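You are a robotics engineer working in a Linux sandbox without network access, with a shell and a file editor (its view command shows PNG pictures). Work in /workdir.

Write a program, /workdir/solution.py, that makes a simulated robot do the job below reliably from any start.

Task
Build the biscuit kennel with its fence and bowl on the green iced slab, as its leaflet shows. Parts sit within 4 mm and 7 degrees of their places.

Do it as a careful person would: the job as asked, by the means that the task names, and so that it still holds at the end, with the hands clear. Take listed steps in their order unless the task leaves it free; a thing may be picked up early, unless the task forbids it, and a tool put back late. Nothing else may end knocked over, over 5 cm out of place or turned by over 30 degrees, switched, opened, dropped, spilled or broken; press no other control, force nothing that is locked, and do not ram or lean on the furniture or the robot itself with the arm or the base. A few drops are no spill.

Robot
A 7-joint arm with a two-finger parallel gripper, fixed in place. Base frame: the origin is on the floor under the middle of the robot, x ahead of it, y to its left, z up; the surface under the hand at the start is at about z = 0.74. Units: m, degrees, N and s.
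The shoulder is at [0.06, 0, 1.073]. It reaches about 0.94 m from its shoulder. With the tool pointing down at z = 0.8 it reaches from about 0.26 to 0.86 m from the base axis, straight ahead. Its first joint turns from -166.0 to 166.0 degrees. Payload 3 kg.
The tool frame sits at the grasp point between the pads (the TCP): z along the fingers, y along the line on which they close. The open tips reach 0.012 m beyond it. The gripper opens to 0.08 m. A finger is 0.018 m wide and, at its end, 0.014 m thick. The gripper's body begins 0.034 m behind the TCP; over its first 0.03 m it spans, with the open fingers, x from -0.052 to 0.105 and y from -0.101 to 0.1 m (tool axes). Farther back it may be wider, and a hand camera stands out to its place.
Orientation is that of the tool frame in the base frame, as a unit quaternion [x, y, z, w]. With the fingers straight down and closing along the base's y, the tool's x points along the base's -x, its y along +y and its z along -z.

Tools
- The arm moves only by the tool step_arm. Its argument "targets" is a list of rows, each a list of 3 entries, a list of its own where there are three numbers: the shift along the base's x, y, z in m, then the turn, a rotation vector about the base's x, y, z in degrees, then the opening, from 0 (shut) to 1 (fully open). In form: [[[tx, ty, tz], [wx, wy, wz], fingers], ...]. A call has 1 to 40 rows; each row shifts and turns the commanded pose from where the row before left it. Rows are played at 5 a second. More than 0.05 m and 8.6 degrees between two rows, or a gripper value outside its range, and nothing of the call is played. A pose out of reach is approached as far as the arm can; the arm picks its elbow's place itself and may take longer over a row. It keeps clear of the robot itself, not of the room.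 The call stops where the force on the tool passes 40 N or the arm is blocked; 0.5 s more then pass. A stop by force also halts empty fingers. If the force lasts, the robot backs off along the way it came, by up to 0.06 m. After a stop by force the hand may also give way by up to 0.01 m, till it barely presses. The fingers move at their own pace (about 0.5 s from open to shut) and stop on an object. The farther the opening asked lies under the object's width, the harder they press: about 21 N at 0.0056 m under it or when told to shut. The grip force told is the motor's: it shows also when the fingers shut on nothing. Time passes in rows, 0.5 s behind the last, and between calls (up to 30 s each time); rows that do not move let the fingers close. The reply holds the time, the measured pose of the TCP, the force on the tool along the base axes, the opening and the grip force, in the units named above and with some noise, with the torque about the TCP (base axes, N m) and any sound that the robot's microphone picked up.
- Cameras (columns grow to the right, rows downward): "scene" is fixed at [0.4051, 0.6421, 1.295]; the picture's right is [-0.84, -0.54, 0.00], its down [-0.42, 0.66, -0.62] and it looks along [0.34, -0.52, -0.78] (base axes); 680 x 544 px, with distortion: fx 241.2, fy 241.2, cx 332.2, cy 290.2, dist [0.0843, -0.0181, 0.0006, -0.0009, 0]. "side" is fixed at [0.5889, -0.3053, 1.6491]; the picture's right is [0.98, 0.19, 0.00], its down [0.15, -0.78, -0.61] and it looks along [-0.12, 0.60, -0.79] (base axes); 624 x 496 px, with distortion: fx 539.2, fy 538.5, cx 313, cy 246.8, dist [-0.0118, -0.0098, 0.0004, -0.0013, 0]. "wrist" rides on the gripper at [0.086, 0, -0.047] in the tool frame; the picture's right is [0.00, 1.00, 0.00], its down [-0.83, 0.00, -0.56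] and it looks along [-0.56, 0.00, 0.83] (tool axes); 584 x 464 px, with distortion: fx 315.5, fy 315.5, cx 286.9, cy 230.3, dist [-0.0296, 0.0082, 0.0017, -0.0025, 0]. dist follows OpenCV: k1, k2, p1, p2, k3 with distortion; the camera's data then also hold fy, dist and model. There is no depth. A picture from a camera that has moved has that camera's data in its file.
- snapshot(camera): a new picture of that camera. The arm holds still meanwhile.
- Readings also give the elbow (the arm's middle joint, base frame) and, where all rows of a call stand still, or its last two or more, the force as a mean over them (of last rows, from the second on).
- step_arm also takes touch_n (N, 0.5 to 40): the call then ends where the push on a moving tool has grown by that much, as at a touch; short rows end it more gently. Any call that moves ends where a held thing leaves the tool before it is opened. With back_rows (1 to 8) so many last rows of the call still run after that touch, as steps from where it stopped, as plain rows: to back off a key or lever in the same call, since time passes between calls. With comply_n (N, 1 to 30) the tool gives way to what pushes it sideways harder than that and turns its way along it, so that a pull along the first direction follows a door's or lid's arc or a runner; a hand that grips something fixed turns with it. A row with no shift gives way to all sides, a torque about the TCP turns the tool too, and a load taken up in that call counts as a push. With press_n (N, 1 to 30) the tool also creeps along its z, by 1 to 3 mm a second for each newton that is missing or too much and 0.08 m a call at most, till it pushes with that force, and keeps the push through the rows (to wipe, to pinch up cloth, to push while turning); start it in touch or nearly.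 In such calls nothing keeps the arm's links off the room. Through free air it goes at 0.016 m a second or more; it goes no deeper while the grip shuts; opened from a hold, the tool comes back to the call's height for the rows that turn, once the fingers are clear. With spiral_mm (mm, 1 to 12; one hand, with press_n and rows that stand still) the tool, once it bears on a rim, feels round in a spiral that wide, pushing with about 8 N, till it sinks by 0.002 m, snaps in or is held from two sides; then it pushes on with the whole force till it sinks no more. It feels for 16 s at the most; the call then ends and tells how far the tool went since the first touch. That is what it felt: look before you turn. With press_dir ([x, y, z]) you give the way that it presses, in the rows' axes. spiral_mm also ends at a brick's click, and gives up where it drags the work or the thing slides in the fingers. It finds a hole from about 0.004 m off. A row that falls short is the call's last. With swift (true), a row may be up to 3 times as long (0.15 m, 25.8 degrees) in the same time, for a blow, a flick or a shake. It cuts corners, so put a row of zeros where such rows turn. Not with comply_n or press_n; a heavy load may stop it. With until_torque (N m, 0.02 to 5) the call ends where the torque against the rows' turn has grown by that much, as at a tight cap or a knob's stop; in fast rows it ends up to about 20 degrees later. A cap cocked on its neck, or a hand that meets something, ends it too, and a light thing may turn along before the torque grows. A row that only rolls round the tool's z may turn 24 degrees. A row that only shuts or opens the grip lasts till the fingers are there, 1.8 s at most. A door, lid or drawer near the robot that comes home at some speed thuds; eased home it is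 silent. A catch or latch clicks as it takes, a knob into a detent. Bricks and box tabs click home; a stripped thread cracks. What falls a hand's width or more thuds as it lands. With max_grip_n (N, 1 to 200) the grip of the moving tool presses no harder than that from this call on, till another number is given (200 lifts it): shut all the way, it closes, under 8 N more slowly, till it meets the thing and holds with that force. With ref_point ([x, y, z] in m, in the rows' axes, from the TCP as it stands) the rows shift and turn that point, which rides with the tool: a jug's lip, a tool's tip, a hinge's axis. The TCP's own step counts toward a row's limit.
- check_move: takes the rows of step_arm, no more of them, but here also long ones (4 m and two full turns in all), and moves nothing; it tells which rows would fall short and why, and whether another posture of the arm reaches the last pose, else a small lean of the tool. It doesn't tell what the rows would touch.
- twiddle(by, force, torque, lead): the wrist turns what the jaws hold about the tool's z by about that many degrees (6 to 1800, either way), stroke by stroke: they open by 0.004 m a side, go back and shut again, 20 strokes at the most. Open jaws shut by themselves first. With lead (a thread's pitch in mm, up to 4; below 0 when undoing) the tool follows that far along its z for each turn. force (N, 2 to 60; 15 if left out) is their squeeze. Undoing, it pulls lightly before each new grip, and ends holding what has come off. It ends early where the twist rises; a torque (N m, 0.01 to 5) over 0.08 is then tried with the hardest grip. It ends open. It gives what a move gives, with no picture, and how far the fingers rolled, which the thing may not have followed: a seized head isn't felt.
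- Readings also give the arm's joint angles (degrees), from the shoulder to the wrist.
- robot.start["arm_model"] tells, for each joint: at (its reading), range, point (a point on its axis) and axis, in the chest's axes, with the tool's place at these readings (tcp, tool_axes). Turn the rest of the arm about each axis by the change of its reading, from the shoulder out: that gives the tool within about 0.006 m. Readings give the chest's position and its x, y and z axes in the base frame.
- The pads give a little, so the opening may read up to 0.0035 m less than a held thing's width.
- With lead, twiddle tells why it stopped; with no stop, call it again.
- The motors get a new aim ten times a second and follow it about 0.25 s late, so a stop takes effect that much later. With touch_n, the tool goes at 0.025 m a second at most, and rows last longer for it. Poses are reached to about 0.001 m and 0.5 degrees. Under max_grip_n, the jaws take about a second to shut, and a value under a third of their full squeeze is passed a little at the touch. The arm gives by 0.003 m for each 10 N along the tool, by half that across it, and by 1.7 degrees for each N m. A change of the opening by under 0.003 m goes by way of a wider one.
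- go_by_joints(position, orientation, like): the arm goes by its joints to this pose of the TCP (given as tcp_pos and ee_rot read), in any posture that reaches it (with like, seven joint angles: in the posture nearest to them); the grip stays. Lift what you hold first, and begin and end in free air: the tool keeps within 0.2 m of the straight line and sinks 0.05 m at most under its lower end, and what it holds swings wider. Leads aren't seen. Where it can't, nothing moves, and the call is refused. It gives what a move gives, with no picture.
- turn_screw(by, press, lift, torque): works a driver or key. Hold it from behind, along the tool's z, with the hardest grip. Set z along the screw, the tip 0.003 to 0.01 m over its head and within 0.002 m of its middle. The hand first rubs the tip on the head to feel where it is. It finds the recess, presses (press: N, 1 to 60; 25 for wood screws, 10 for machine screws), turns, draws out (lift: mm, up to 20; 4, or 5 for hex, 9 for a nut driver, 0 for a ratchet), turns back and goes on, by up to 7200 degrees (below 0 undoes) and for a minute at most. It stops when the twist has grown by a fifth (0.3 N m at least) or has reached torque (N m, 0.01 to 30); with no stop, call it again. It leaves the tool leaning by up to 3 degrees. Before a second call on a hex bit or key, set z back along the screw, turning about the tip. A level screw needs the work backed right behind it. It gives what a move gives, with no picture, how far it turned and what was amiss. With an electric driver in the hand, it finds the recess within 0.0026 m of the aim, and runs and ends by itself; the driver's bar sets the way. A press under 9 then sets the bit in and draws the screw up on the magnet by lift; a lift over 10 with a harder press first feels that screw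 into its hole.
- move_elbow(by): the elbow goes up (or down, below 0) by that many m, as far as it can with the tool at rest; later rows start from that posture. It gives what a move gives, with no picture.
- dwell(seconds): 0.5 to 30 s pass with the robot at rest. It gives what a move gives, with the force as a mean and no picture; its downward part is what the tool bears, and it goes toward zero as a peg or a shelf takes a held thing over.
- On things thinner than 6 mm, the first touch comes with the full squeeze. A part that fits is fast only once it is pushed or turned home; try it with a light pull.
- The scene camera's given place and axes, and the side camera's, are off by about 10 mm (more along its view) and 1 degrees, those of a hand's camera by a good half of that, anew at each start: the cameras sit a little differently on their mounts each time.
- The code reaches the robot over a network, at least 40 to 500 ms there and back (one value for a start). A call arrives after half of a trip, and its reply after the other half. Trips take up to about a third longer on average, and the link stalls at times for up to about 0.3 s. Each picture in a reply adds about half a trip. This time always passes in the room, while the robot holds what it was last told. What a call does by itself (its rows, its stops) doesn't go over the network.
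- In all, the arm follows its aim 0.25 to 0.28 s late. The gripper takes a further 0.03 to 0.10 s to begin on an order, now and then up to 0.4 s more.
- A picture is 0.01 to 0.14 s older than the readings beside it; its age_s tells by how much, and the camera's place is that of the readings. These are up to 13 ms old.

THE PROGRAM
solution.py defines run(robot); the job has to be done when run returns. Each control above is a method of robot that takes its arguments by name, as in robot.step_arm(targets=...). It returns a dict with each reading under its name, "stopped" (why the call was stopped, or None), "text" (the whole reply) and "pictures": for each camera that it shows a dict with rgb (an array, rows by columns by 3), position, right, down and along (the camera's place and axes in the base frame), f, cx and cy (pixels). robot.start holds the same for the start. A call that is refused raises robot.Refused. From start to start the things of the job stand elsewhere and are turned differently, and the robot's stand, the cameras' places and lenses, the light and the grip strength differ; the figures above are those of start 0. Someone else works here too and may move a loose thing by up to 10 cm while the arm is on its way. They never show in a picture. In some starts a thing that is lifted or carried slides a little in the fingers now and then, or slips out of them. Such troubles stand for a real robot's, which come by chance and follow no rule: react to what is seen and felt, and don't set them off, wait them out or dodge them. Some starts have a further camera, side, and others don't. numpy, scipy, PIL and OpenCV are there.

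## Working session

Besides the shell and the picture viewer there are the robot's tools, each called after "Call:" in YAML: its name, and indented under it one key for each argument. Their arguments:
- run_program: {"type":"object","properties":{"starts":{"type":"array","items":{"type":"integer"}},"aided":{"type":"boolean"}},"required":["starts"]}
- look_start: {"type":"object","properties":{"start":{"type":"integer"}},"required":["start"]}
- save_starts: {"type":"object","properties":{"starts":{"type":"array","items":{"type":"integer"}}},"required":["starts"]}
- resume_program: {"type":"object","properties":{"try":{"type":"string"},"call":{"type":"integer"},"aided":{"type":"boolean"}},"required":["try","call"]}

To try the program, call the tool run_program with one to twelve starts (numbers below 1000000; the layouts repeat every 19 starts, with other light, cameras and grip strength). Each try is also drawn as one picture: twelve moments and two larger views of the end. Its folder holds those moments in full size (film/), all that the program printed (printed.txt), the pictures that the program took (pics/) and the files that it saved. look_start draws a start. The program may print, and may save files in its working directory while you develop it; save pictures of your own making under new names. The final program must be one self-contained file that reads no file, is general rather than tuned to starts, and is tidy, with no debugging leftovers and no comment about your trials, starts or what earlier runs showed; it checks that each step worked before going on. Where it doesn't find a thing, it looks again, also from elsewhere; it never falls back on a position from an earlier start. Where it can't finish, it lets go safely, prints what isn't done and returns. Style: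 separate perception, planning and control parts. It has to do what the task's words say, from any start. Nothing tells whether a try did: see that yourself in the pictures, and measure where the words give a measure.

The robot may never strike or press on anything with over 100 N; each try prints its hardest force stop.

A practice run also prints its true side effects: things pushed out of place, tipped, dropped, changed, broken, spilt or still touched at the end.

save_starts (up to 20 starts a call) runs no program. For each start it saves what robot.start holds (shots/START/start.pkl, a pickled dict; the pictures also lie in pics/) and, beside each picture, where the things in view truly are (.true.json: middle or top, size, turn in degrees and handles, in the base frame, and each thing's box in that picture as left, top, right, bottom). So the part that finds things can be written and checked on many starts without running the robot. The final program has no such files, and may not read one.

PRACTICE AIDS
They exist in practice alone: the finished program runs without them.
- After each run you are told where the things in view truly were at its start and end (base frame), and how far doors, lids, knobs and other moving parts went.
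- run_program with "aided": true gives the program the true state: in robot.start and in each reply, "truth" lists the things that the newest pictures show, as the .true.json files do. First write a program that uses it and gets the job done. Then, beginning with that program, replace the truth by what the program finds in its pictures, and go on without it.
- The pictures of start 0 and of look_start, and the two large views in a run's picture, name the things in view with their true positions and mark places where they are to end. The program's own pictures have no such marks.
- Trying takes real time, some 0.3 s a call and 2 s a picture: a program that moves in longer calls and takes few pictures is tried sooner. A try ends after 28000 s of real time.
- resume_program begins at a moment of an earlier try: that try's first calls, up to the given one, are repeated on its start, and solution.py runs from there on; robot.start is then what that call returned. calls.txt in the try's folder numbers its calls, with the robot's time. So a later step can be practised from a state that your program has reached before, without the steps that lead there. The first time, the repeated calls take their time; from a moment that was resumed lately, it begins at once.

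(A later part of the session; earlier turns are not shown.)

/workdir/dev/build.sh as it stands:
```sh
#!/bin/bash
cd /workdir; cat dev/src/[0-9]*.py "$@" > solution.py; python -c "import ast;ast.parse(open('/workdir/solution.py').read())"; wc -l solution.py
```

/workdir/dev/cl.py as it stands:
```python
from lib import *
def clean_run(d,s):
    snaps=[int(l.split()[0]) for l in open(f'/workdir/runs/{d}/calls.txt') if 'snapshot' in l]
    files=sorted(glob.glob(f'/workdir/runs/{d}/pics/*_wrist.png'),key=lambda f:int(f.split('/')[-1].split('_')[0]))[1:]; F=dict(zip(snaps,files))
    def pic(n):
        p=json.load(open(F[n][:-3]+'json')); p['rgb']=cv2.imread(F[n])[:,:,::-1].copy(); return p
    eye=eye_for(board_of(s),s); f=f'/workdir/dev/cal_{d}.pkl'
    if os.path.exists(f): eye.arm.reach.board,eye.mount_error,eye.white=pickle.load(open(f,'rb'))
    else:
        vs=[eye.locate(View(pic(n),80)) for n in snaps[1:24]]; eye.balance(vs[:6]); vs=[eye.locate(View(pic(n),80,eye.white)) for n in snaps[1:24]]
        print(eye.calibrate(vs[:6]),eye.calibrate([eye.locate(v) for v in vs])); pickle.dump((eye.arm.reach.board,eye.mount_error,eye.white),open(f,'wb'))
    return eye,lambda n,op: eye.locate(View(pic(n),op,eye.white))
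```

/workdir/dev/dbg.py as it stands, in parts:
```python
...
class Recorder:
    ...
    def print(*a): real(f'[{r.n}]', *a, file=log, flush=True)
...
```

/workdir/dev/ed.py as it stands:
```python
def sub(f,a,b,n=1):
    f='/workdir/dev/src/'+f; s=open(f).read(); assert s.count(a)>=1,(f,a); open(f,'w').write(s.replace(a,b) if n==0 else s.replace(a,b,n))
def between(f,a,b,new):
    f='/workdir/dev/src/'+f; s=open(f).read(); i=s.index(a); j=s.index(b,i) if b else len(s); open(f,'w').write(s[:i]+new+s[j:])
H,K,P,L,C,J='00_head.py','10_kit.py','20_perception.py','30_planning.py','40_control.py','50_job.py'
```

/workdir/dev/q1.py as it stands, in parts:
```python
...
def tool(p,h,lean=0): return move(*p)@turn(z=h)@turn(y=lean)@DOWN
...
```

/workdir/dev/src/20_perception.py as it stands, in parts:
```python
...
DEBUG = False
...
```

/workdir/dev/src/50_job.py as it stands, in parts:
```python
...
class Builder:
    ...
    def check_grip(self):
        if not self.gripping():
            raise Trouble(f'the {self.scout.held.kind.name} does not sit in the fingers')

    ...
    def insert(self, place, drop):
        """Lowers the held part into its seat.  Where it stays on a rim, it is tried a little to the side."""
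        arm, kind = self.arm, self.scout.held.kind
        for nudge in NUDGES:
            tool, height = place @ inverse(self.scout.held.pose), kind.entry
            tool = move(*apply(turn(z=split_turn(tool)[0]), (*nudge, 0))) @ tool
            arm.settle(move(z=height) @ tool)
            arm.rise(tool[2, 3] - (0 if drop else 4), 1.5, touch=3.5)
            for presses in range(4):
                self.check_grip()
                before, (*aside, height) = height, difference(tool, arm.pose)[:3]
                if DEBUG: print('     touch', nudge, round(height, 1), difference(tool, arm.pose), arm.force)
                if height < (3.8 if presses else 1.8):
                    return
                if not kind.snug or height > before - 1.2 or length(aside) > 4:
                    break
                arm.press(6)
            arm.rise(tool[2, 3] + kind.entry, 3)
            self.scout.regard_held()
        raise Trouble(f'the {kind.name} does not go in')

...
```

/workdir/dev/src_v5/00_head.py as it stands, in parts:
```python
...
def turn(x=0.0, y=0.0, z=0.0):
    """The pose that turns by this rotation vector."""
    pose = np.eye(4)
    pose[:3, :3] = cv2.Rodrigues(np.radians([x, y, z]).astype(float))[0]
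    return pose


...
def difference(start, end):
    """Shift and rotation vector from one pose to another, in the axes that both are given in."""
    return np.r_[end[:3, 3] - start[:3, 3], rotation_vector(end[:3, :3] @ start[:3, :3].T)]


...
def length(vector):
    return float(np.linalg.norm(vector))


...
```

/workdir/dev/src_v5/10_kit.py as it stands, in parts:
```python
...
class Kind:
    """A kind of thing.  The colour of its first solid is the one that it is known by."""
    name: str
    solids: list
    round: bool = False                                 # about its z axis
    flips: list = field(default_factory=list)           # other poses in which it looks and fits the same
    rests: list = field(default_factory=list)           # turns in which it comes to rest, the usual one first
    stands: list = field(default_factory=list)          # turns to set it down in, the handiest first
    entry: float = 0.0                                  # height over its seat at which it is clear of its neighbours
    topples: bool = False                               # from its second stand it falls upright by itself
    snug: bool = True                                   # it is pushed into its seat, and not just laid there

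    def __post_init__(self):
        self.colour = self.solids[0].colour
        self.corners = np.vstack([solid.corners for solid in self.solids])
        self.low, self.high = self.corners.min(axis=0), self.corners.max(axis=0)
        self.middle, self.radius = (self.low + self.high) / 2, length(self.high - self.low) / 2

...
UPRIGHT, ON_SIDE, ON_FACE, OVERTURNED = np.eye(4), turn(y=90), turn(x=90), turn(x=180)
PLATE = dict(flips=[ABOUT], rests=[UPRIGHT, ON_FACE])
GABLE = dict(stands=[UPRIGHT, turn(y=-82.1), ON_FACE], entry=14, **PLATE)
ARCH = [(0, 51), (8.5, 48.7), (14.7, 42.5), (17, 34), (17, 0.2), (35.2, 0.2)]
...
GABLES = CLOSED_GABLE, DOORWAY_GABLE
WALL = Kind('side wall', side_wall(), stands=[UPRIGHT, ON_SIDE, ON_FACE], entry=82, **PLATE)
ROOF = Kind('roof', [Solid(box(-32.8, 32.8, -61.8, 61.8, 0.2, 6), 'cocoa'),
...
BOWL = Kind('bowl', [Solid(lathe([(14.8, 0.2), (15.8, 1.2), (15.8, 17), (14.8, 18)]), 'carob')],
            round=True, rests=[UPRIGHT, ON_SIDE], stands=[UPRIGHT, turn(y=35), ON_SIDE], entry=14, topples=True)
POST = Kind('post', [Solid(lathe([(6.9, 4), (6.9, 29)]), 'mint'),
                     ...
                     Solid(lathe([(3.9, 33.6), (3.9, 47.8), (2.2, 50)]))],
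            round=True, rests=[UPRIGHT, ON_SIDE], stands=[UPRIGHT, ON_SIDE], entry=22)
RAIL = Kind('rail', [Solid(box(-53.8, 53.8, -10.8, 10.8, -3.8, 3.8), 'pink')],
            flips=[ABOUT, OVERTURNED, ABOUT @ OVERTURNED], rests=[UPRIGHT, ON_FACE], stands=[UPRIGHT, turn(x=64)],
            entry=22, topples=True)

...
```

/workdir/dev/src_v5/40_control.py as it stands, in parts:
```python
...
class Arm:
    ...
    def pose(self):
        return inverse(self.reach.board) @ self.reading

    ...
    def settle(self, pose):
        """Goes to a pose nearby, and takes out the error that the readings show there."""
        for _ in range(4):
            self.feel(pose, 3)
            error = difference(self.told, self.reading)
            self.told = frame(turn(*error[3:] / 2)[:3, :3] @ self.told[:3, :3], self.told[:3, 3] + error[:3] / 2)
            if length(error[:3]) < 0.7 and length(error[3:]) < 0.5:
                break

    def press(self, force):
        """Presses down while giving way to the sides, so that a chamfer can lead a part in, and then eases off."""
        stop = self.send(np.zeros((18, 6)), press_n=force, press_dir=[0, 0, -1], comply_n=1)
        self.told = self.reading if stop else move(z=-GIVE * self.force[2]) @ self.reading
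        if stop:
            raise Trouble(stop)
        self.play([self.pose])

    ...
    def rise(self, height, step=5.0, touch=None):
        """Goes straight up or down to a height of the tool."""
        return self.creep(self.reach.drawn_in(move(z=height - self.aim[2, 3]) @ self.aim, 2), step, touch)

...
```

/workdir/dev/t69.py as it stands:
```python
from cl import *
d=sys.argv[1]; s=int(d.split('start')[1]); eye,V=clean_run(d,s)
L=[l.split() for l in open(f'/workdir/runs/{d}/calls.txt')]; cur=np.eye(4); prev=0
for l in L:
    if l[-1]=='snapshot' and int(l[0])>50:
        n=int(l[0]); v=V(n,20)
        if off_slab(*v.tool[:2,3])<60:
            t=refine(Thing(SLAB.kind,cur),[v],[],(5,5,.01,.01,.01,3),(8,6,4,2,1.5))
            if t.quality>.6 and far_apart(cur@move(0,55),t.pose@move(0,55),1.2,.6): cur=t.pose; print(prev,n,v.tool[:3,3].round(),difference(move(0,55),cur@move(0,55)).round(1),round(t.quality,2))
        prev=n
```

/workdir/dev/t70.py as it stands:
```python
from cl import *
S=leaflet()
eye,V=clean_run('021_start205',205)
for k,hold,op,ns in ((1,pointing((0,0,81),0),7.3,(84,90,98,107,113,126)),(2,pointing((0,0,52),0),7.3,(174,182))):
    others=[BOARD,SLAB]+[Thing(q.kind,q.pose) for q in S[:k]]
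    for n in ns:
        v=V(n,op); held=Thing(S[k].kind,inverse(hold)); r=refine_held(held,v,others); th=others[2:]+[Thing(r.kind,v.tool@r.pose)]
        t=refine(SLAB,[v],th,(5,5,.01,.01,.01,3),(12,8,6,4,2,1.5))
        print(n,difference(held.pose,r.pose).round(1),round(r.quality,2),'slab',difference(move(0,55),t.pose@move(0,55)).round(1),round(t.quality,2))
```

```bash
cd /workdir/dev; (python t70.py > /tmp/a.txt 2>&1; python t69.py 021_start205 >> /tmp/a.txt 2>&1) & python t68.py > /tmp/b.txt 2>&1; wait; cat /tmp/a.txt /tmp/b.txt; sed -n 110,135p ../runs/021_start205/calls.txt | tr '\n' ';'
```

```text
0.983555218509021 0.9195707780842693
84 [-0.1 -0.1  8.8  0.2 -0.1  0.1] 1.17 slab [ 0.  -0.3 -0.  -0.   0.   0.1] 0.84
90 [-1.3  0.5  5.9 -0.1 -0.8 -0.3] 0.95 slab [ 0.2 -0.3  0.   0.   0.   0.1] 0.82
98 [-0.4  0.   8.9  0.2 -0.2 -0. ] 1.18 slab [ 0.1 -1.3 -0.   0.   0.   0.3] 0.76
107 [-0.5  0.2  8.8 -0.  -0.3  0. ] 1.08 slab [ 3.3 -1.   0.   0.   0.   0.6] 0.78
113 [ 0.3 -0.   0.1  0.3  0.2  0. ] 0.84 slab [ 1.7 -2.5  0.   0.   0.   0.7] 0.76
126 [-0.1 -0.2  8.8  0.3 -0.1 -0.1] 1.16 slab [ 1.9 -5.1 -0.   0.   0.   1.1] 0.77
174 [-0.5  0.   0.4  0.1 -0.5  0.1] 0.9 slab [ 1.5 -4.9 -0.   0.  -0.   1.1] 0.78
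182 [-0.5  0.2  0.4 -0.  -0.4  0. ] 0.83 slab [ 1.3 -6.6 -0.   0.  -0.   1.1] 0.73
374 382 [113. 110.  87.] [ 1.2 -6.4 -0.  -0.   0.   0.9] 0.74
228.23272967338562
closed gable z rms [0.5 0.8 3.4 1.9 1.7 1.5 3.3] max [0.7 1.4 6.8 3.5 3.1 2.9 4.6] tip max [ 0.  0.  0.  1.  1.  1. 17.]
doorway gable z rms [0.2 1.1 1.1 1.  0.9 0.5 1.8] max [0.3 2.1 2.  1.8 1.5 0.6 3. ] tip max [ 0.  1.  1.  1.  1.  1. 12.]
side wall z rms [0.5 0.8 0.6 0.8 0.9 0.7 4.1] max [0.8 1.6 1.2 1.7 1.6 1.3 8.7] tip max [0. 1. 1. 1. 1. 1. 9.]
roof z rms [1.  1.1 1.5 1.8 1.9 1.9 2.5] max [1.8 2.1 3.4 4.6 4.6 4.6 6.8] tip max [ 1.  1.  1.  2.  2.  2. 18.]
ridge stick z rms [1.2 1.6 2.3 3.1 3.8 5.  8.4] max [ 1.5  1.8  2.4  3.5  4.2  6.2 16.1] tip max [ 1.  0.  1.  0.  1.  1. 18.]
bowl z rms [0.6 1.5 2.1 2.1 1.9 5.8 2.4] max [ 0.8  2.9  3.1  3.5  3.1 11.4  4. ] tip max [ 1.  1.  0.  0.  1.  0. 24.]
post z rms [0.7 1.  0.8 0.9 0.8 0.8 4.5] max [ 1.5  1.7  1.7  1.6  1.5  1.7 16. ] tip max [ 1.  1.  1.  1.  1.  1. 24.]
rail z rms [1.  0.8 1.  1.  0.9 2.7 5.9] max [ 1.7  1.4  1.4  1.8  1.6  7.2 13. ] tip max [ 1.  1.  2.  2.  2.  2. 18.]
1.0654999510130378 0.9924726260081184
108 [-0.3 -0.1  0.6  0.1 -0.5 -0. ] 0.96
128 [-0.3  0.3 20.3 -0.2 -0.3 -0.2] 0.81
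137 [-0.1  0.4 19.7 -0.4 -0.2 -0.1] 1.06
248 [ 0.4  0.  19.6 -0.1  0.2 -0.1] 1.01
1.019379505602815 0.9349236780015479
232 [ 0.6 -0.8  6.5  0.1  0.7  0. ] 0.91
238 [ 0.2 -0.9  5.3  0.2  0.4  0. ] 0.71
246 [ 0.3  0.5  4.4 -0.1  0.7 -0. ] 0.7
356 [ 0.2 -0.4  8.1  0.   0.3  0. ] 1.02
396 [ 0.3 -0.4  1.7  0.1  0.5  0. ] 0.75
110 227.2 s step_arm;111 228.3 s step_arm;112 229.8 s step_arm;113 230.1 s snapshot;114 232.2 s step_arm;115 233.2 s step_arm;116 234.3 s step_arm;117 235.4 s step_arm;118 237.1 s step_arm;119 241.5 s step_arm;120 242.6 s step_arm;121 247.1 s step_arm;122 248.1 s step_arm;123 252.6 s step_arm;124 253.8 s step_arm;125 255.7 s step_arm;126 256.1 s snapshot;127 258.4 s step_arm;128 259.5 s step_arm;129 260.6 s step_arm;130 263.4 s step_arm;131 267.9 s step_arm;132 269.0 s step_arm;133 270.5 s step_arm;134 272.6 s step_arm;135 274.3 s step_arm;
```

```bash
cd /workdir/dev; cat pics.py; cat src/30_planning.py | sed -n 1,330p
```

```text
import sys,cv2,numpy as np,glob
d=sys.argv[1]; ims=[]
snaps=[int(l.split()[0]) for l in open(f'/workdir/runs/{d}/calls.txt') if 'snapshot' in l]
files=sorted(glob.glob(f'/workdir/runs/{d}/pics/*_wrist.png'),key=lambda f:int(f.split('/')[-1].split('_')[0]))[1:]; print(len(snaps),len(files)); F=dict(zip(snaps,files))
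for n in sys.argv[3:]:
    im=cv2.imread(F[int(n)])
    if sys.argv[2]=='c': im=cv2.resize(im[170:464,140:440],None,fx=1.3,fy=1.3,interpolation=cv2.INTER_CUBIC)
    elif sys.argv[2]=='m': im=cv2.resize(im[60:464,170:410],None,fx=1.6,fy=1.6,interpolation=cv2.INTER_CUBIC)
    else: im=cv2.resize(im,None,fx=.67,fy=.67,interpolation=cv2.INTER_AREA)
    cv2.putText(im,n,(5,20),0,.7,(0,255,255),2); ims.append(im)
while len(ims)%4: ims.append(ims[0]*0)
cv2.imwrite('/workdir/dev/a.png',np.vstack([np.hstack(ims[i:i+4]) for i in range(0,len(ims),4)]))


# ======================================================================================================================
# Planning
# ======================================================================================================================

CAMERA = np.array([86.0, 0.0, -47.0])       # in the tool frame
# The hand as boxes in the tool frame that reach back to the arm: x from, x to, half width, front end.
HAND = np.array([(-23, 23, 92, -34), (-23, 23, 100, -39), (-33, 33, 102, -60), (-52, 0, 18, -45), (0, 100, 20, -52),
                 (0, 109, 20, -61), (-55, 55, 55, -95), (-80, 80, 80, -150)], float)
HAND_CORNERS = np.vstack([box(back, front, -wide, wide, end + 3, end + 3)[::2] for back, front, wide, end in HAND])
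# A finger in the same way: half width along x, thickness, front end.
FINGERS = np.array([(9, 14, 12), (10, 21, -7), (11, 28, -15)], float)
# The room: the leaflet leans back behind the board, and a tall cupboard stands past the end with the racks.
ROOM = np.vstack([apply(move(y=186) @ turn(x=-30), lattice((-215, 0, 0), (220, 0, 310), 8)),
                  lattice((-437, -260, 0), (-437, 330, 450), 10)])
LEANS = 0, 8, -8, 16, -16, 24, -24, 32, -32, 39, -39, 45
WIDE_PLAY, TIGHT_PLAY = 14, 6               # how much wider than a part the fingers open to take it
LEAVING_PLAY = 9                            # and to let it go
CARRY_HEIGHT = 62.0                         # things are carried no lower, so that they clear a post wherever it stands


def pointing(place, heading, lean=0.0):
    """A tool pose.  The camera looks toward the heading, and a lean above zero raises it."""
    return move(*place) @ turn(z=heading) @ turn(y=lean) @ DOWN


def split_turn(tool):
    """The heading of a tool pose, and the rotation vector that leans it from there."""
    axis = np.cross((0, 0, -1), tool[:3, 2])
    lean = unit(axis) * angle_between((0, 0, -1), tool[:3, 2])
    return bearing(-(turn(*-lean) @ tool)[:3, 0]), lean


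class Reach:
    """What the arm can reach with its elbow up.  `board` is the board's pose in the base frame."""

    def __init__(self, start):
        model = start['arm_model']
        points, axes = np.array(model['point']) * 1000, np.array(model['axis'])
        self.base_shoulder = np.array(start['chest position']) * 1000 + points[1] @ np.array(start['chest axes'])
        self.upper, self.fore = length(points[3] - points[1]), length(points[5] - points[3])
        self.crank = angle_between(points[5] - points[3], axes[4])
        hand = np.array(model['tcp']) * 1000 - points[5]
        self.ahead, self.aside = hand @ axes[6], length(np.cross(hand, axes[6]))
        self.roll_range = model['range'][6]
        self.board = np.eye(4)

    @property
    def shoulder(self):
        return apply(inverse(self.board), self.base_shoulder)

    def posture(self, tool):
        """The stretch that is left in mm, and the bend and the roll of the wrist."""
        along = tool[:3, 2]
        hub = tool[:3, 3] - self.ahead * along - self.shoulder
        outward = unit(hub - (hub @ along) * along)
        wrist = hub - self.aside * outward
        span = length(wrist)
        cosine = (self.fore ** 2 + span ** 2 - self.upper ** 2) / (2 * self.fore * span)
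        dip = np.arccos(min(cosine, 1)) + np.radians(self.crank) - np.arcsin(wrist[2] / span)
        forearm = np.r_[unit(wrist[:2]) * np.cos(dip), -np.sin(dip)]
        bend = bearing((forearm @ along, forearm @ outward)) if outward[:2] @ hub[:2] > 0 else -90
        middle = np.mean(self.roll_range)
        roll = middle + wrap(bearing((-outward @ tool[:3, 0], outward @ tool[:3, 1])) - middle)
        return self.upper + self.fore - span, bend, roll

    def strain(self, tool):
        """A cost that grows toward the limits of the arm, and is infinite past them."""
        spare, bend, roll = self.posture(tool)
        margins = np.array([(spare - 5) / 5, (bend - 7) / 3, (160 - bend) / 6,
                            (roll - self.roll_range[0] - 8) / 8, (self.roll_range[1] - 8 - roll) / 8])
        return np.inf if margins.min() < 0 else 1.5 * float(np.exp(-margins).sum())

    def drawn_in(self, tool, spare=8):
        """The pose, moved toward the robot as far as it takes to reach it."""
        inward = unit((self.shoulder - tool[:3, 3]) * (1, 1, 0))
        while self.posture(tool)[0] < spare:
            tool = move(*inward) @ tool
        return tool


@cache
def fixtures():
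    """Points on what stays where it is: the room, the table, the board and the slab."""
    flat = lattice((-430, -205), (480, 190), 5)
    raised = np.vstack([BOARD.kind.cloud, SLAB.kind.cloud])
    return np.vstack([ROOM, np.c_[flat, ground(*flat.T)], raised[raised[:, 2] > 1]])


def within(points, low, high):
    x, y, z = points.T
    inside = (x > low[0]) & (x < high[0]) & (y > low[1]) & (y < high[1]) & (z > low[2]) & (z < high[2])
    return points.compress(inside, axis=0)


def nearest(*outside):
    """The least distance of points from boxes, given how far outside they are along each axis."""
    return float(np.sqrt(sum(np.maximum(d, 0) ** 2 for d in outside).min(initial=400)))


def finger_gap(points, opening, stroke=0.0):
    """The room that points in the tool frame leave around the fingers, which close by the stroke."""
    (x, y, z), (half, thick, tip) = points.T, FINGERS.T[:, :, None]
    return nearest(abs(x) - half, np.maximum((opening - stroke) / 2 - abs(y), abs(y) - opening / 2 - thick), z - tip)


def hand_gap(points):
    (x, y, z), (back, front, wide, end) = points.T, HAND.T[:, :, None]
    return nearest(np.maximum(back - x, x - front), abs(y) - wide, z - end)


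def over_ground(tools, opening):
    """Which of these tool poses come from above, and keep the corners of the hand off the ground."""
    corners = np.vstack([box(-9, 9, -opening / 2 - 14, opening / 2 + 14, 12, 12), HAND_CORNERS])
    x, y, z = (tools[:, :3, :3] @ corners.T + tools[:, :3, 3:]).transpose(1, 0, 2)
    return (tools[:, 2, 2] < -0.17) & (abs(tools[:, 2, 1]) < 0.75) & (z > ground(x, y) + 1).all(axis=1)


def crowding(at_fingers, at_hand):
    """A cost that grows as the hand comes close to something, and is infinite where it is too close."""
    if at_fingers < 1.2 or at_hand < 4:
        return np.inf
    return float(2 * np.exp(-(at_fingers - 1.2) / 2) + 3 * np.exp(-(at_hand - 4) / 4))


class Obstacles:
    """The fixtures and the given things, as points in the order of their x."""

    def __init__(self, things, lowest=-np.inf):
        self.things = [BOARD, SLAB] + things
        points = np.vstack([fixtures()] + [apply(thing.pose, thing.kind.cloud) for thing in things])
        points = points[points[:, 2] > lowest]
        self.points, self.xs = points[points[:, 0].argsort()], np.sort(points[:, 0])

    def near(self, pose, low, high):
        """The points within a box that is given in the frame of a pose, in that frame."""
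        corners = apply(pose, box(*np.c_[low, high].ravel()))
        first, last = self.xs.searchsorted((corners[:, 0].min(), corners[:, 0].max()))
        points = within(self.points[first:last], corners.min(axis=0), corners.max(axis=0))
        return within(apply(inverse(pose), points), low, high)

    def gaps(self, tool, opening, stroke=0.0):
        """The room left around the fingers and around the rest of the hand."""
        tips = apply(tool, box(-9, 9, -opening / 2 - 14, opening / 2 + 14, 12, 12))
        points = self.near(tool, (-31, -opening / 2 - 48, -60), (31, opening / 2 + 48, 32))
        at_fingers = min(finger_gap(points, opening, stroke), (tips[:, 2] - ground(*tips[:, :2].T)).min())
        return at_fingers, hand_gap(self.near(tool, (-100, -122, -260), (129, 122, -14))) if at_fingers > 1 else 0

    def gap(self, thing):
        """The room left around a thing."""
        points = self.near(thing.pose, thing.kind.low - 30, thing.kind.high + 30)
        return float(thing.kind.distance(points).min(initial=30))


@dataclass
class Hold:
    """A way to hold a part."""
    cost: float
    pose: np.ndarray                # the tool in the part's frame
    width: float                    # of the part between the pads
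    play: float = WIDE_PLAY

    def opening(self, extra=0.0):
        return min(self.width + self.play + extra, 80)

    @property
    def leaving(self):
        return min(self.width + min(self.play, LEAVING_PLAY), 80)


def usual_holds(kind):
    """Holds for a part that stands as it came, each as its cost and its pose, and the part's width there."""
    if kind in GABLES:
        return [(abs(a) / 20 + abs(x) / 20 + (z > 81), pointing((x, 0, z), 0, a)) for a in LEANS[:11]
                for x, z in ((0, 81), (0, 88), (12, 81), (-12, 81), (24, 73), (-24, 73))], 8
    if kind is WALL:
        return [(abs(a) / 20 + abs(x) / 12, pointing((x, 0, 52), 0, a))
                for a in LEANS + (-45,) for x in (0, -18, 18, -36, 36)], 8
    if kind is ROOF:
        return [(abs(a) / 20 + back / 2, turn(z=heading) @ pointing((back, 0, knob_height(a)), 0, a) @ move(z=-2.5))
                for a in LEANS for heading in range(0, 180, 15) for back in ((0, 4) if a > 30 else (0,))], 18
    if kind is STICK:
        return [(abs(a) / 20 + up / 10 + (up > 9) + abs(x) / 12, ON_SIDE.T @ pointing((x, 0, up), 0, a))
                for a in LEANS[:9] for up in (6, 8.5, 10) for x in (0, 20, -20, 40, -40)], 12
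    if kind is BOWL:
        return [(abs(a) / 20 + (z - 17.5) / 1.5, pointing((0, 0, z), 0, a) @ move(z=-2.5))
                for a in LEANS + (55, 65) for z in (17.5, 18.7, 20, 22)], 32
    if kind is POST:
        return [(abs(a) / 25 + z / 20, pointing((0, 0, z), 0, a) @ move(z=-2.5 - back))
                for a in LEANS + (52, 60, 68, 76) for z, back in ((27, 0), (33, 0), (28, 5))], 14
    return [(abs(a) / 20 + up / 6 + abs(x) / 14, pointing((x, 0, up), 0, a))
            for a in LEANS[:9] for up in (3, 6.5, 9.5) for x in (0, 14, -14, 28, -28, 42, -42)], 22


def knob_height(lean):
    return 8 + 9.5 * np.cos(np.radians(lean)) + 9 * abs(np.sin(np.radians(lean)))


def tip_holds(lying, sites, width, depths, leans):
    """Holds for a part that lies low in a certain turn.  The pads reach a depth under a site with their lowest end."""
    found = []
    for site, depth, lean, heading in itertools.product(sites, depths, leans, (0, 180)):
        tool = pointing((0, 0, 0), heading, lean)
        lowest = apply(tool, (-9 * np.sign(lean), 0, 12))
        place = apply(lying, site) - lowest - (0, 0, depth)
        cost = 3 + (max(depths) - depth) / 2 + abs(apply(lying, np.subtract(site, sites[0]))[0]) / 30
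        found.append(Hold(cost, lying.T @ move(*place) @ tool, width))
    return found


def fallen_holds(kind):
    """Holds for a part that has fallen over."""
    steep = 0, -22, -30, 30, 38, 45, 49, 60
    if kind in GABLES:
        return tip_holds(ON_FACE, [(46.5, 3.8, 34.3), (-46.5, 3.8, 34.3)], 68.2, (5, 2.5), steep)
    if kind is WALL:
        return tip_holds(ON_FACE, [(x, 3.8, 31) for x in (0, 22, -22, 50, -50)], 61.6, (5, 2.5), steep)
    if kind is ROOF:
        flat = [hold for lying, z in ((turn(z=90), 6), (turn(z=90) @ OVERTURNED, 0))
                for hold in tip_holds(lying, [(0, y, z) for y in (0, 45, -45)], 65.6, (4.2, 2.5), steep)]
        on_knob = turn(z=90) @ ROOF.rests[1]
        return flat + tip_holds(on_knob, [(0, y, 3) for y in (0, 40, -40, 46, -46)], 58, (17,), steep)
    if kind is STICK:
        return tip_holds(ON_SIDE, [(0, 0, z) for z in sorted(range(-56, 57, 7), key=abs)], 12, (4.4,), steep[:5])
    if kind is POST:
        return (tip_holds(ON_SIDE, [(0, 0, z) for z in (28, 20, 12, 6)], 14, (5.4, 3.5), steep)
                + tip_holds(ON_SIDE, [(0, 0, 44)], 7.8, (4.5,), (0, 20))
                + tip_holds(turn(z=90) @ ON_SIDE, [(0, y, 25) for y in (0, 5, -5)], 50, (5.4,), (0, 15, -15)))
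    if kind is BOWL:
        return (tip_holds(ON_SIDE, [(0, 0, 9)], 32, (9, 5), steep)
                + tip_holds(OVERTURNED, [(0, 0, 0)], 32, (12,), steep)
                + tip_holds(turn(z=90) @ ON_SIDE, [(-10, 0, 9)], 18, (10,), (0, 15, -15)))
    return (tip_holds(ON_FACE, [(x, 10.8, 0) for x in (0, 20, -20, 40, -40)], 8, (10,), (0, 20, -20))
            + tip_holds(UPRIGHT, [(x, 0, 3.8) for x in (0, 25, -25, 42, -42)], 22, (5,), steep[3:]))


@cache
def holds(kind):
    """All ways to hold a kind of part that keep the hand clear of it, the cheapest first."""
    ways, width = usual_holds(kind)
    found = [Hold(cost, pose, width) for cost, pose in ways] + fallen_holds(kind)
    for hold in found:
        points = apply(inverse(hold.pose), kind.cloud)
        hold.cost += 2 * crowding(finger_gap(points, hold.opening()), hand_gap(points))
    found += [replace(hold, cost=hold.cost + 4, play=TIGHT_PLAY) for hold in found]
    return sorted((hold for hold in found if hold.cost < np.inf), key=lambda hold: hold.cost)


def equals(kind, pose, cost=0.0, leaning=False):
    """The poses that are as good as this one, with their costs.  A gable may lean a little in its rack or clips."""
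    poses = [pose @ flip for flip in [UPRIGHT] + kind.flips]
    if kind.round:
        poses = [one @ turn(z=spin) for one in poses for spin in range(0, 360, 15)]
    leaning = leaning and kind in GABLES and pose[2, 2] > 0.98
    tilts = (0, 1.5, -1.5, 3, -3, 4.5, -4.5, 6, -6, 7, -7, 8, -8) if leaning else (0,)
    return [(cost + 0.5 * abs(tilt), one @ turn(x=tilt)) for tilt in tilts for one in poses]


def holds_on_floor(kind, *turns):
    """The holds that the hand can have on a part that rests on a flat floor in each of these turns."""
    found = holds(kind)
    for turned in (frame(pose[:3, :3], (0, 0, 0)) for pose in turns):
        resting = move(0, -1000, TABLE - apply(turned, kind.corners)[:, 2].min()) @ turned
        poses = np.array([pose for _, pose in equals(kind, resting)])
        found = [hold for hold in found if over_ground(poses @ hold.pose, hold.leaving).any()]
    return found


def toppled(thing):
    """The thing as it lies once it has tipped upright about its foot."""
    corners = apply(thing.pose, thing.kind.corners)
    return Thing(thing.kind, about(corners[corners[:, 2].argmin()], swing(thing.pose[:3, 2], (0, 0, 1))) @ thing.pose)


def spare_parts(seat, seats, things):
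    """The things of the seat's kind that have no seat yet."""
    return [thing for thing in things if thing.kind is seat.kind and not any(other.takes(thing) for other in seats)]


@dataclass
class Transfer:
    """How to take a thing and where to put it."""
    cost: float
    thing: Thing
    hold: Hold
    pick: np.ndarray                # the tool in the frame of the thing as it stands
    opening: float
    place: np.ndarray               # the part in the board frame
    places: list                    # all that it could go to, with their costs
    seat: Seat                      # None if the part is only set down


@dataclass
class Drag:
    """How to draw a thing out into the open, with the shut fingers pressed on its top."""
    thing: Thing
    pick: np.ndarray                # the tool in the frame of the thing
    path: list                      # poses of the thing
    opening, seat = 0.0, None


def slides(thing, obstacles):
    """Paths along which a thing can slide over the ground, the shortest first.  A round one would roll sideways."""
    start, least = thing.middle, min(obstacles.gap(thing), 1.5) - 0.5
    rolling = np.cross((0, 0, 1), thing.pose[:3, 2]) * thing.kind.round
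    shifts = [np.zeros(3)] + [apply(turn(z=bearing(thing.pose[:3, 2 * thing.kind.round]) + way), (far, 0, 0))
                              for far in (12, 25, 45, 70) for way in range(0, 360, 30)]
    spins = (0,) if thing.kind.round and length(rolling) < 0.5 else (0, 20, -20, 40, -40, 60, -60)
    for shift, spin in sorted(itertools.product(shifts, spins), key=lambda way: length(way[0]) + abs(way[1]))[1:]:
        end = start + shift
        if abs(shift @ rolling) < 13 and ground(*end[:2]) >= ground(*start[:2]):
            shares = np.linspace(0, 1, int(max(length(shift) / 3, abs(spin) / 3)) + 1)
            path = [move(*s * shift) @ about(start, turn(z=s * spin)) @ thing.pose for s in shares]
            if all(obstacles.gap(Thing(thing.kind, pose)) > least for pose in path[::-2]):
                yield path


def top_touches(thing):
    """Poses of the tool, each with its cost, in which the shut fingers rest on the top of a thing."""
    cloud = apply(thing.pose, thing.kind.cloud)
    top = cloud[cloud[:, 2] > cloud[:, 2].max() - 0.8]
    middle = np.r_[top[:, :2].mean(axis=0), top[:, 2].max()]
    ends = top[(top @ lathe([(1, 0)], 8).T).argmax(axis=0)]
    sites = [middle] + [middle + max(length(end - middle) - 8, 0) * unit(end - middle) for end in ends]
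    leans = 0, 20, 35, 50, -20, -35
    for site, heading, lean in itertools.product(np.unique(sites, axis=0), range(0, 360, 15), leans):
        tool = pointing((0, 0, 0), heading, lean)
        yield abs(lean) / 20 + length(site - middle) / 20, move(*site - apply(tool, (-9 * np.sign(lean), 0, 12))) @ tool
```

```bash
cd /workdir/dev; python - <<'EOF'
from ed import *
sub(K,"""    topples: bool = False  ""","""    rim: float = 3.0                                    # one that seems to stop lower than this is in its seat
    topples: bool = False  """)
sub(K,"ON_FACE], entry=14, **PLATE)","ON_FACE], entry=14, rim=5, **PLATE)")
sub(K,"entry=82, **PLATE)","entry=82, rim=12, **PLATE)")
sub(K,"""            round=True, rests=[UPRIGHT, ON_SIDE], stands=[UPRIGHT, turn(y=35), ON_SIDE], entry=14, topples=True)""",
"""            round=True, rests=[UPRIGHT, ON_SIDE], stands=[UPRIGHT, turn(y=35), ON_SIDE], entry=14, rim=3.8,
            topples=True)""")
sub(K,"stands=[UPRIGHT, ON_SIDE], entry=22)","stands=[UPRIGHT, ON_SIDE], entry=22, rim=6.5)")
sub(K,"entry=22, topples=True)","entry=22, rim=5, topples=True)")
between(J,"            for presses in range(4):","            arm.rise(tool[2, 3] + kind.entry, 3)","""            for _ in range(4):
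                self.check_grip()
                before, (*aside, height) = height, difference(tool, arm.pose)[:3]
                if DEBUG: print('     touch', nudge, round(height, 1), difference(tool, arm.pose), arm.force)
                if not (kind.snug and 1.8 < height < before - 1.2 and length(aside) < 4):
                    break
                arm.press(6)
            if arm.pose[2, 3] - tool[2, 3] < kind.rim:
                return
""")
EOF
sed -n 331,610p src/30_planning.py
```

```text
class Planner:
    def __init__(self, reach):
        self.reach = reach
        self.hemmed_in = None       # the place of a part that is being freed
        self.drags = 0              # how many have been tried since a part was last lifted
        self.failures = []          # tool poses at which taking a part has gone wrong

    # ---- What to move next

    def next_transfer(self, seat, seats, things):
        """The transfer that fills the seat or, failing that, helps toward it.

        What has fallen on the slab is taken first, while there is most room around it.
        """
        def urgent(thing):
            hemmed_in = self.hemmed_in is not None and length(thing.middle - self.hemmed_in) < 15
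            return hemmed_in or off_slab(*thing.middle[:2]) < 15 and not any(other.takes(thing) for other in seats)

        built = [thing for other in seats[:seats.index(seat)] for thing in things if other.takes(thing)]
        movable = [thing for thing in things if thing not in built]
        strays = sorted(filter(urgent, movable), key=lambda thing: -thing.middle[2])
        plans = (plan for parts in [[stray] for stray in strays] + [spare_parts(seat, seats, things)]
                 for plan in self.proposals(seat, parts, movable, built))
        return next(filter(None, plans), None)

    def proposals(self, seat, parts, movable, built):
        """Transfers that move one of the parts or make room for that, each if it is possible, the most direct first."""
        things = movable + built

        def to_seat(part, others):
            places = equals(seat.kind, move(z=seat.drop) @ seat.pose, leaning=True)
            return self.transfer(part, places, others, seat) if part.kind is seat.kind else None

        def aside(thing):
            return self.set_aside(thing, without(things, thing))

        def blockers(part):
            rest = without(movable, part)
            return in_the_way(part, rest) + in_the_way(Thing(seat.kind, seat.pose), rest)

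        def making_room_for(way):
            for part in parts:
                neighbours = [other for other in without(movable, part) if length(other.middle - part.middle) < 200]
                if neighbours and way(part, built):
                    for neighbour in sorted(neighbours, key=lambda other: length(other.middle - part.middle))[:4]:
                        if way(part, without(without(things, part), neighbour)):
                            yield aside(neighbour)

        parts = sorted(parts, key=lambda part: (len(blockers(part)), part.off(seat.pose)[0]))
        for candidate in parts:
            for blocker in blockers(candidate):
                yield from map(aside, in_the_way(blocker, without(movable, blocker)) + [blocker])
            yield to_seat(candidate, without(things, candidate))
        yield from making_room_for(to_seat)
        yield from map(aside, parts)
        yield from making_room_for(self.set_aside)
        for part in parts:
            if self.drags < 5 and (drag := self.drag(part, without(things, part))):
                self.hemmed_in, self.drags = apply(drag.path[-1], part.kind.middle), self.drags + 1
                yield drag
        for part in parts:
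            if built and part.quality > 0.6 and self.set_aside(part, without(movable, part)):
                self.hemmed_in = part.middle
                yield aside(built[-1])

    def set_aside(self, thing, others):
        """The best way to set a thing down at a free place, in the handiest turn that it can be brought into."""
        plans = (self.transfer(thing, self.parking(thing, stand, others), others) for stand in thing.kind.stands)
        return next(filter(None, plans), None) if self.can_take(thing, others) else None

    def drag(self, thing, others):
        """The shortest drag after which a thing is easy to take.

        Failing that, the one after which it is easiest to take, or else one that gets it away from the kennel.
        """
        def trouble(tool):
            return self.reach.strain(tool) + crowding(*obstacles.gaps(tool, 0))

        def difficulty(drag, ways):
            return min(self.taking(Thing(kind, drag.path[-1]), hold, obstacles)[0] for hold in ways)

        def from_kennel(pose):
            return length(np.maximum(abs(apply(inverse(KENNEL) @ pose, kind.middle)[:2]) - 50, 0))

        kind, obstacles, ways, drags = thing.kind, Obstacles(others), holds_on_floor(thing.kind, thing.pose), []
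        touches = [(cost + trouble(tool), inverse(thing.pose) @ tool) for cost, tool in top_touches(thing)]
        picks = [pick for cost, pick in sorted(touches, key=lambda entry: entry[0]) if cost < np.inf]
        if not picks or not ways:
            return None
        for path in slides(thing, Obstacles(others, apply(thing.pose, kind.corners)[:, 2].min() + 2.5)):
            pick = next((pick for pick in picks if all(trouble(pose @ pick) < np.inf for pose in path[::-4])), None)
            if pick is not None:
                drags.append(Drag(thing, pick, path))
                if difficulty(drags[-1], ways[:10]) < 5:
                    return drags[-1]
        rated = [(difficulty(drag, ways[::len(ways) // 60 + 1]), drag) for drag in drags[::len(drags) // 25 + 1]]
        rated += [(200 - from_kennel(drag.path[-1]), drag) for drag in drags
                  if from_kennel(thing.pose) + 8 < from_kennel(drag.path[-1]) < 120]
        return min([(999, None)] + rated, key=lambda entry: entry[0])[1]

    def place_for(self, held, hold, places, others):
        """The best of the places for the thing in the fingers, as it is held now, or None."""
        return self.putting(held.kind, places, replace(hold, pose=inverse(held.pose)), Obstacles(others))[1]

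    def wiggle(self, thing, tool, opening, others):
        """By what angle a held thing that sticks may be twisted to and fro about the vertical."""
        obstacles = Obstacles(others)
        for angle in (20, 10, 5) * (thing.kind in (BOWL, POST)):
            ends = [about(thing.middle, turn(z=way * angle)) @ tool for way in (-1, 1)]
            if all(self.reach.strain(end) + crowding(*obstacles.gaps(end, opening)) < np.inf for end in ends):
                return angle
        return 1.5

    def parking(self, thing, stand, others):
        """Free places on the board for a thing in a certain turn, with their costs.

        Where the turn is only a step toward a handier one, the cost of the next step counts as well.
        """
        def standing(spot, heading, turned):
            floor = apply(turned, kind.corners - kind.middle)[:, 2].min()
            return move(*spot[:2], -floor) @ turn(z=heading) @ turned @ move(*-kind.middle)

        def headings(turned, span):
            return range(0, 1 if kind.round and turned is UPRIGHT else span, 30)

        def onward(parked):
            poses = [standing(parked.middle, heading, handier[0]) for heading in headings(handier[0], 360)]
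            plan = self.transfer(parked, [equal for pose in poses for equal in equals(kind, pose)], others, ways=ways)
            return plan.cost if plan else 60

        kind, obstacles, found, tried = thing.kind, Obstacles(others, lowest=1), [], []
        topples = kind.topples and stand is kind.stands[1]
        handier = [other for other, this in zip(kind.stands, kind.stands[1:]) if this is stand and not topples]
        ways = holds_on_floor(kind, stand, *handier)[:16]
        for spot in lattice((-375, -135, 0), (375, 135, 0), 15):
            away = length((spot - thing.middle)[:2])
            if away < 40 or off_slab(*spot[:2]) < 40 or self.reach.posture(pointing(spot + (0, 0, 20), 90))[0] < 20:
                continue
            for heading in headings(stand, 180 if stand is kind.stands[0] else 360):
                parked = Thing(kind, standing(spot, heading, stand))
                resting = toppled(parked) if topples else parked
                level = (ground(*apply(resting.pose, kind.corners)[:, :2].T) == 0).all()
                if level and (gap := obstacles.gap(resting)) > 5:
                    found.append((away / 300 + (30 - gap) / 8, parked))
        for cost, parked in sorted(found, key=lambda entry: entry[0]):
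            if all(np.any(np.array(parked.off(pose)) > (90, 40)) for _, pose in tried):
                tried.append((cost + (onward(parked) if handier else 0), parked.pose))
                if sum(entry[0] < 60 for entry in tried) == 14:
                    break
        tried.sort(key=lambda entry: entry[0])
        return [equal for cost, pose in tried[:14] for equal in equals(kind, pose, cost)]

    # ---- How to hold it

    def misgiving(self, tool):
        """A cost for a tool pose like those that have failed before.  After three failures it is not tried again."""
        count = sum(not far_apart(tool, failure, 25, 20) for failure in self.failures
                    if length(tool[:3, 3] - failure[:3, 3]) < 25)
        return (0, 1, 6, np.inf)[min(count, 3)]

    def cheapest(self, kind, poses, hold, obstacles, opening, heights):
        """Of these poses of a part, the one at which the hand holds it with the least trouble, and its cost."""
        ranked, tools = [], np.array([pose for _, pose in poses]).reshape(-1, 4, 4) @ hold.pose
        for (cost, pose), tool, fit in zip(poses, tools, over_ground(tools, hold.leaving)):
            if fit:
                cost += (angle_between(tool[:3, 2], (0, 0, -1)) / 40) ** 2 + abs(self.reach.posture(tool)[2] + 20) / 400
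                cost += self.misgiving(tool)
                ranked.append((cost + max(self.reach.strain(move(z=z) @ tool) for z in heights), pose))
        best = np.inf, None
        for cost, pose in sorted(ranked, key=lambda entry: entry[0]):
            if cost >= best[0]:
                break
            tool = pose @ hold.pose
            cost += crowding(*obstacles.gaps(tool, opening(tool), opening(tool) - hold.width - 4))
            if cost < best[0]:
                eye = apply(tool, CAMERA + (0, 0, -40))
                cost += 3 * hidden(eye, apply(pose, kind.core[:12]), obstacles.things).mean()
                best = min(best, (cost, pose), key=lambda entry: entry[0])
        return best

    def taking(self, thing, hold, obstacles):
        """The best way to get a hold on a thing: its cost, the tool in the thing's frame and the opening."""
        def opening(tool):
            off_centre = (inverse(tool) @ thing.pose @ np.r_[0, 0, hold.pose[2, 3], 1])[1]
            return hold.opening(2 * abs(off_centre) if thing.kind in GABLES else 0)

        stands = equals(thing.kind, thing.pose, leaning=True)
        cost, stand = self.cheapest(thing.kind, stands, hold, obstacles, opening, (0, 20))
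        if stand is None:
            return np.inf, None, None
        return cost, inverse(thing.pose) @ stand @ hold.pose, opening(stand @ hold.pose)

    def putting(self, kind, places, hold, obstacles):
        return self.cheapest(kind, places, hold, obstacles, lambda _: hold.leaving, (0, kind.entry))

    def can_take(self, thing, others):
        obstacles = Obstacles(others)
        return any(self.taking(thing, hold, obstacles)[0] < np.inf for hold in holds(thing.kind))

    def transfer(self, thing, places, others, seat=None, ways=None):
        """The best way to bring a thing to one of the places with any hold, or with one of the given ways, or None."""
        obstacles, best = Obstacles(others), None
        for hold in ways or holds(thing.kind):
            limit = best.cost if best else np.inf
            if hold.cost >= limit:
                break
            taking, pick, opening = self.taking(thing, hold, obstacles)
            if hold.cost + taking < limit:
                putting, place = self.putting(thing.kind, places, hold, obstacles)
                if hold.cost + taking + putting < limit:
                    best = Transfer(hold.cost + taking + putting, thing, hold, pick, opening, place, places, seat)
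        return best

    # ---- Where to look from, and how to get there

    def viewpoint(self, target, heading, lean, height, obstacles):
        """A safe tool pose near that height whose camera sees the target clear of the fingers."""
        tool = pointing((0, 0, height), heading, lean)
        camera, sight = apply(tool, CAMERA), tool[:3, :3] @ (-0.45, 0, 1)
        tool = move(*(target - camera - sight * (target[2] - camera[2]) / sight[2])) @ tool
        for _ in range(60):
            tool = self.reach.drawn_in(tool, 15)
            if min(obstacles.gaps(tool, 80)) > 18:
                break
            tool = move(*unit((-tool[0, 3], -100 - tool[1, 3], 300)) * 5) @ tool
        return tool

    def lookouts(self, tool, opening, obstacles):
        """Two poses behind a grasp from which to see the part: a far one to the side and a near one in line."""
        near = self.reach.drawn_in(tool @ move(z=-45), 4)
        for aside, back in ((50, 100), (-50, 100), (25, 100), (-25, 100), (0, 100)):
            far = self.reach.drawn_in(tool @ move(y=aside, z=-back), 4)
            if all(min(obstacles.gaps(pose, opening)) > 8 for pose in self.line(far, near)[:-1]):
                return far, near
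        return self.reach.drawn_in(move(z=60) @ near, 4), near

    def line(self, start, end, step=30.0):
        """Poses from one to another, one to a row, that set off and arrive gently.  The wrist rolls the way it can."""
        (heading, lean), (end_heading, end_lean) = split_turn(start), split_turn(end)
        sweep = wrap(bearing(end[:3, 3] - self.reach.shoulder) - bearing(start[:3, 3] - self.reach.shoulder))
        roll = self.reach.posture(end)[2] - self.reach.posture(start)[2]
        spin = sweep - roll + wrap(end_heading - heading - sweep + roll)
        shift, tilt = end[:3, 3] - start[:3, 3], end_lean - lean
        rows = max(length(shift) / step, (abs(spin) + length(tilt)) / 8)
        count = int(np.ceil(max(1.5 * rows, np.sqrt(length(shift) * 15 / step), 1)))
        shares = np.arange(1, count + 1) / count
        return [move(*start[:3, 3] + s * shift) @ turn(*lean + s * tilt) @ turn(z=heading + s * spin) @ DOWN
                for s in 3 * shares ** 2 - 2 * shares ** 3]

    def crossing(self, start, end, step):
        """Poses from one to another that are in reach.  The tool goes upright where the wrist would bend back."""
        way = self.line(start, end, step)
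        bends = [self.reach.posture(tool)[1] for tool in [start] + way]
        if min(bends) < min(bends[0], bends[-1], 8) - 3:
            stops = [start] + [pointing(tool[:3, 3], split_turn(tool)[0]) for tool in (start, end)] + [end]
            way = [tool for a, b in zip(stops, stops[1:]) for tool in self.line(a, b, step)]
        return [self.reach.drawn_in(tool, 3) for tool in way]

    def route(self, start, end, obstacles, opening, held=None, step=30.0):
        """Poses that lead up and across to over the end, no higher than it has to be.

        The pose of a held thing is given in the tool frame.
        """
        def clear(tool):
            if held:
                thing = Thing(held.kind, tool @ held.pose)
                if apply(thing.pose, held.kind.corners)[:, 2].min() < CARRY_HEIGHT or obstacles.gap(thing) < 12:
                    return False
            return tool[2, 3] > CARRY_HEIGHT + 15 and min(obstacles.gaps(tool, opening)) > 12

        for height in np.arange(min(start[2, 3], end[2, 3]), 480, 12):
            top = [self.reach.drawn_in(move(z=max(height - tool[2, 3], 0)) @ tool, 4) for tool in (start, end)]
            across = self.crossing(*top, step)
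            if all(clear(tool) for tool in [top[0]] + across):
                return self.line(start, top[0], step) + across
        raise Trouble('there is no clear way for the hand')
```

```bash
cd /workdir/dev; cat dbg.py; cat strip.py; ./build.sh dev/dbg.py; df -h /workdir | tail -1; du -sh ../runs
```

```text
# ---------------------------------------------------------------------------------------------------- dev only
import pickle, sys, time, traceback
np.set_printoptions(suppress=True, precision=1, linewidth=200)
LIMIT, DROPS = 4200, {}
class Recorder:
    def __init__(s, robot):
        s.r, s.start, s.Refused, s.n, s.b = robot, robot.start, robot.Refused, 0, None
        s.f = open('rec.pkl', 'wb'); s.clock = 0; s.stops = ''; s.fate = {}
        s.rng = np.random.default_rng(int(robot.start['pictures']['wrist']['rgb'].sum()))
        pickle.dump(dict(call='start', reply=robot.start), s.f)
    def inject(s, k, tag):
        sc = s.b.scout
        if not (sc.held and 'carry' in tag and 'travel' in tag and 'free_hand' not in tag): return None
        seat = s.b.empty_seats()[0]
        if seat.name in s.fate: return None
        s.fate[seat.name] = s.rng.random() < DROPS.get(seat.kind.name, 0)
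        if not s.fate[seat.name]: return None
        rows = k['targets']; i = int(s.rng.integers(len(rows) // 2, max(len(rows) - 3, len(rows) // 2 + 1))); op = (s.b.hold.width + 10) / 80
        r = s.r.step_arm(targets=(rows[:i] + [[a, b, op] for a, b, _ in rows[i:i + 3]])[:40])
        r = s.r.step_arm(targets=[[[0, 0, 0], [0, 0, 0], 0]] * 2)
        r['stopped'] = f'INJECTED drop at row {i}/{len(rows)}'
        return r
    def __getattr__(s, name):
        def call(**k):
            if s.clock > LIMIT: raise SystemError('dev time limit')
            tag = [f.name for f in traceback.extract_stack()[:-1]]; tag = tag[len(tag) - tag[::-1].index('run'):] if 'run' in tag else tag
            r = (name == 'step_arm' and s.inject(k, tag)) or getattr(s.r, name)(**k); s.n += 1
            e = dict(call=name, args=k, reply=r, tag=tag, n=s.n)
            if s.b:
                sc = s.b.scout
                e.update(board=s.b.reach.board, mount_error=sc.eye.mount_error, white=sc.eye.white, opening=s.b.arm.opening, told=s.b.arm.told,
                         things=[(t.kind.name, t.pose, any(q.takes(t) for q in s.b.seats)) for t in sc.things], held=sc.held and (sc.held.kind.name, sc.held.pose))
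            pickle.dump(e, s.f); s.f.flush()
            if 'clock' in r:
                s.clock = r['clock']
                st = [l for l in r['text'].split('\n') if l.startswith('stops so far')]
                if st and st[0] != s.stops: s.stops = st[0]; print(f'  !! call {s.n} t={s.clock:.0f} {tag} {st[0]} | {r["stopped"]}')
            return r
        return call
def show(t):
    return f"{t.kind.name} {t.pose[:3,3]} yaw {bearing(t.pose[:3,0]):.1f} tilt {angle_between(t.pose[:3,2],(0,0,1)):.1f} q {t.quality:.2f}"
real_run, RealBuilder = run, Builder
def run(robot):
    global DEBUG, print, Builder
    r = Recorder(robot); t0 = time.process_time(); DEBUG = True; log = open('log.txt', 'w'); real = print
    def print(*a): real(f'[{r.n}]', *a, file=log, flush=True)
    def Builder(robot): r.b = RealBuilder(robot); return r.b
    try: real_run(r)
    except Exception: traceback.print_exc(file=log)
    print('END', [s.name for s in r.b.empty_seats()][:1], 'clock', r.clock, 'calls', r.n, 'cpu', round(time.process_time() - t0)); print = real
import re,sys,glob
out=[]
for f in sorted(glob.glob('/workdir/dev/src/[0-9]*.py')):
    for l in open(f):
        if re.match(r"\s*if DEBUG\b",l) or l.startswith('DEBUG = '): continue
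        out.append(l)
s=''.join(out); assert 'DEBUG' not in s
open('/workdir/solution.py','w').write(s); import ast; ast.parse(s); print(len(out),'lines;',[(i+1,len(l)-1) for i,l in enumerate(out) if len(l)>121])
2205 solution.py
/dev/vda        252G  3.2G   78G   4% /
1.5G	../runs
```

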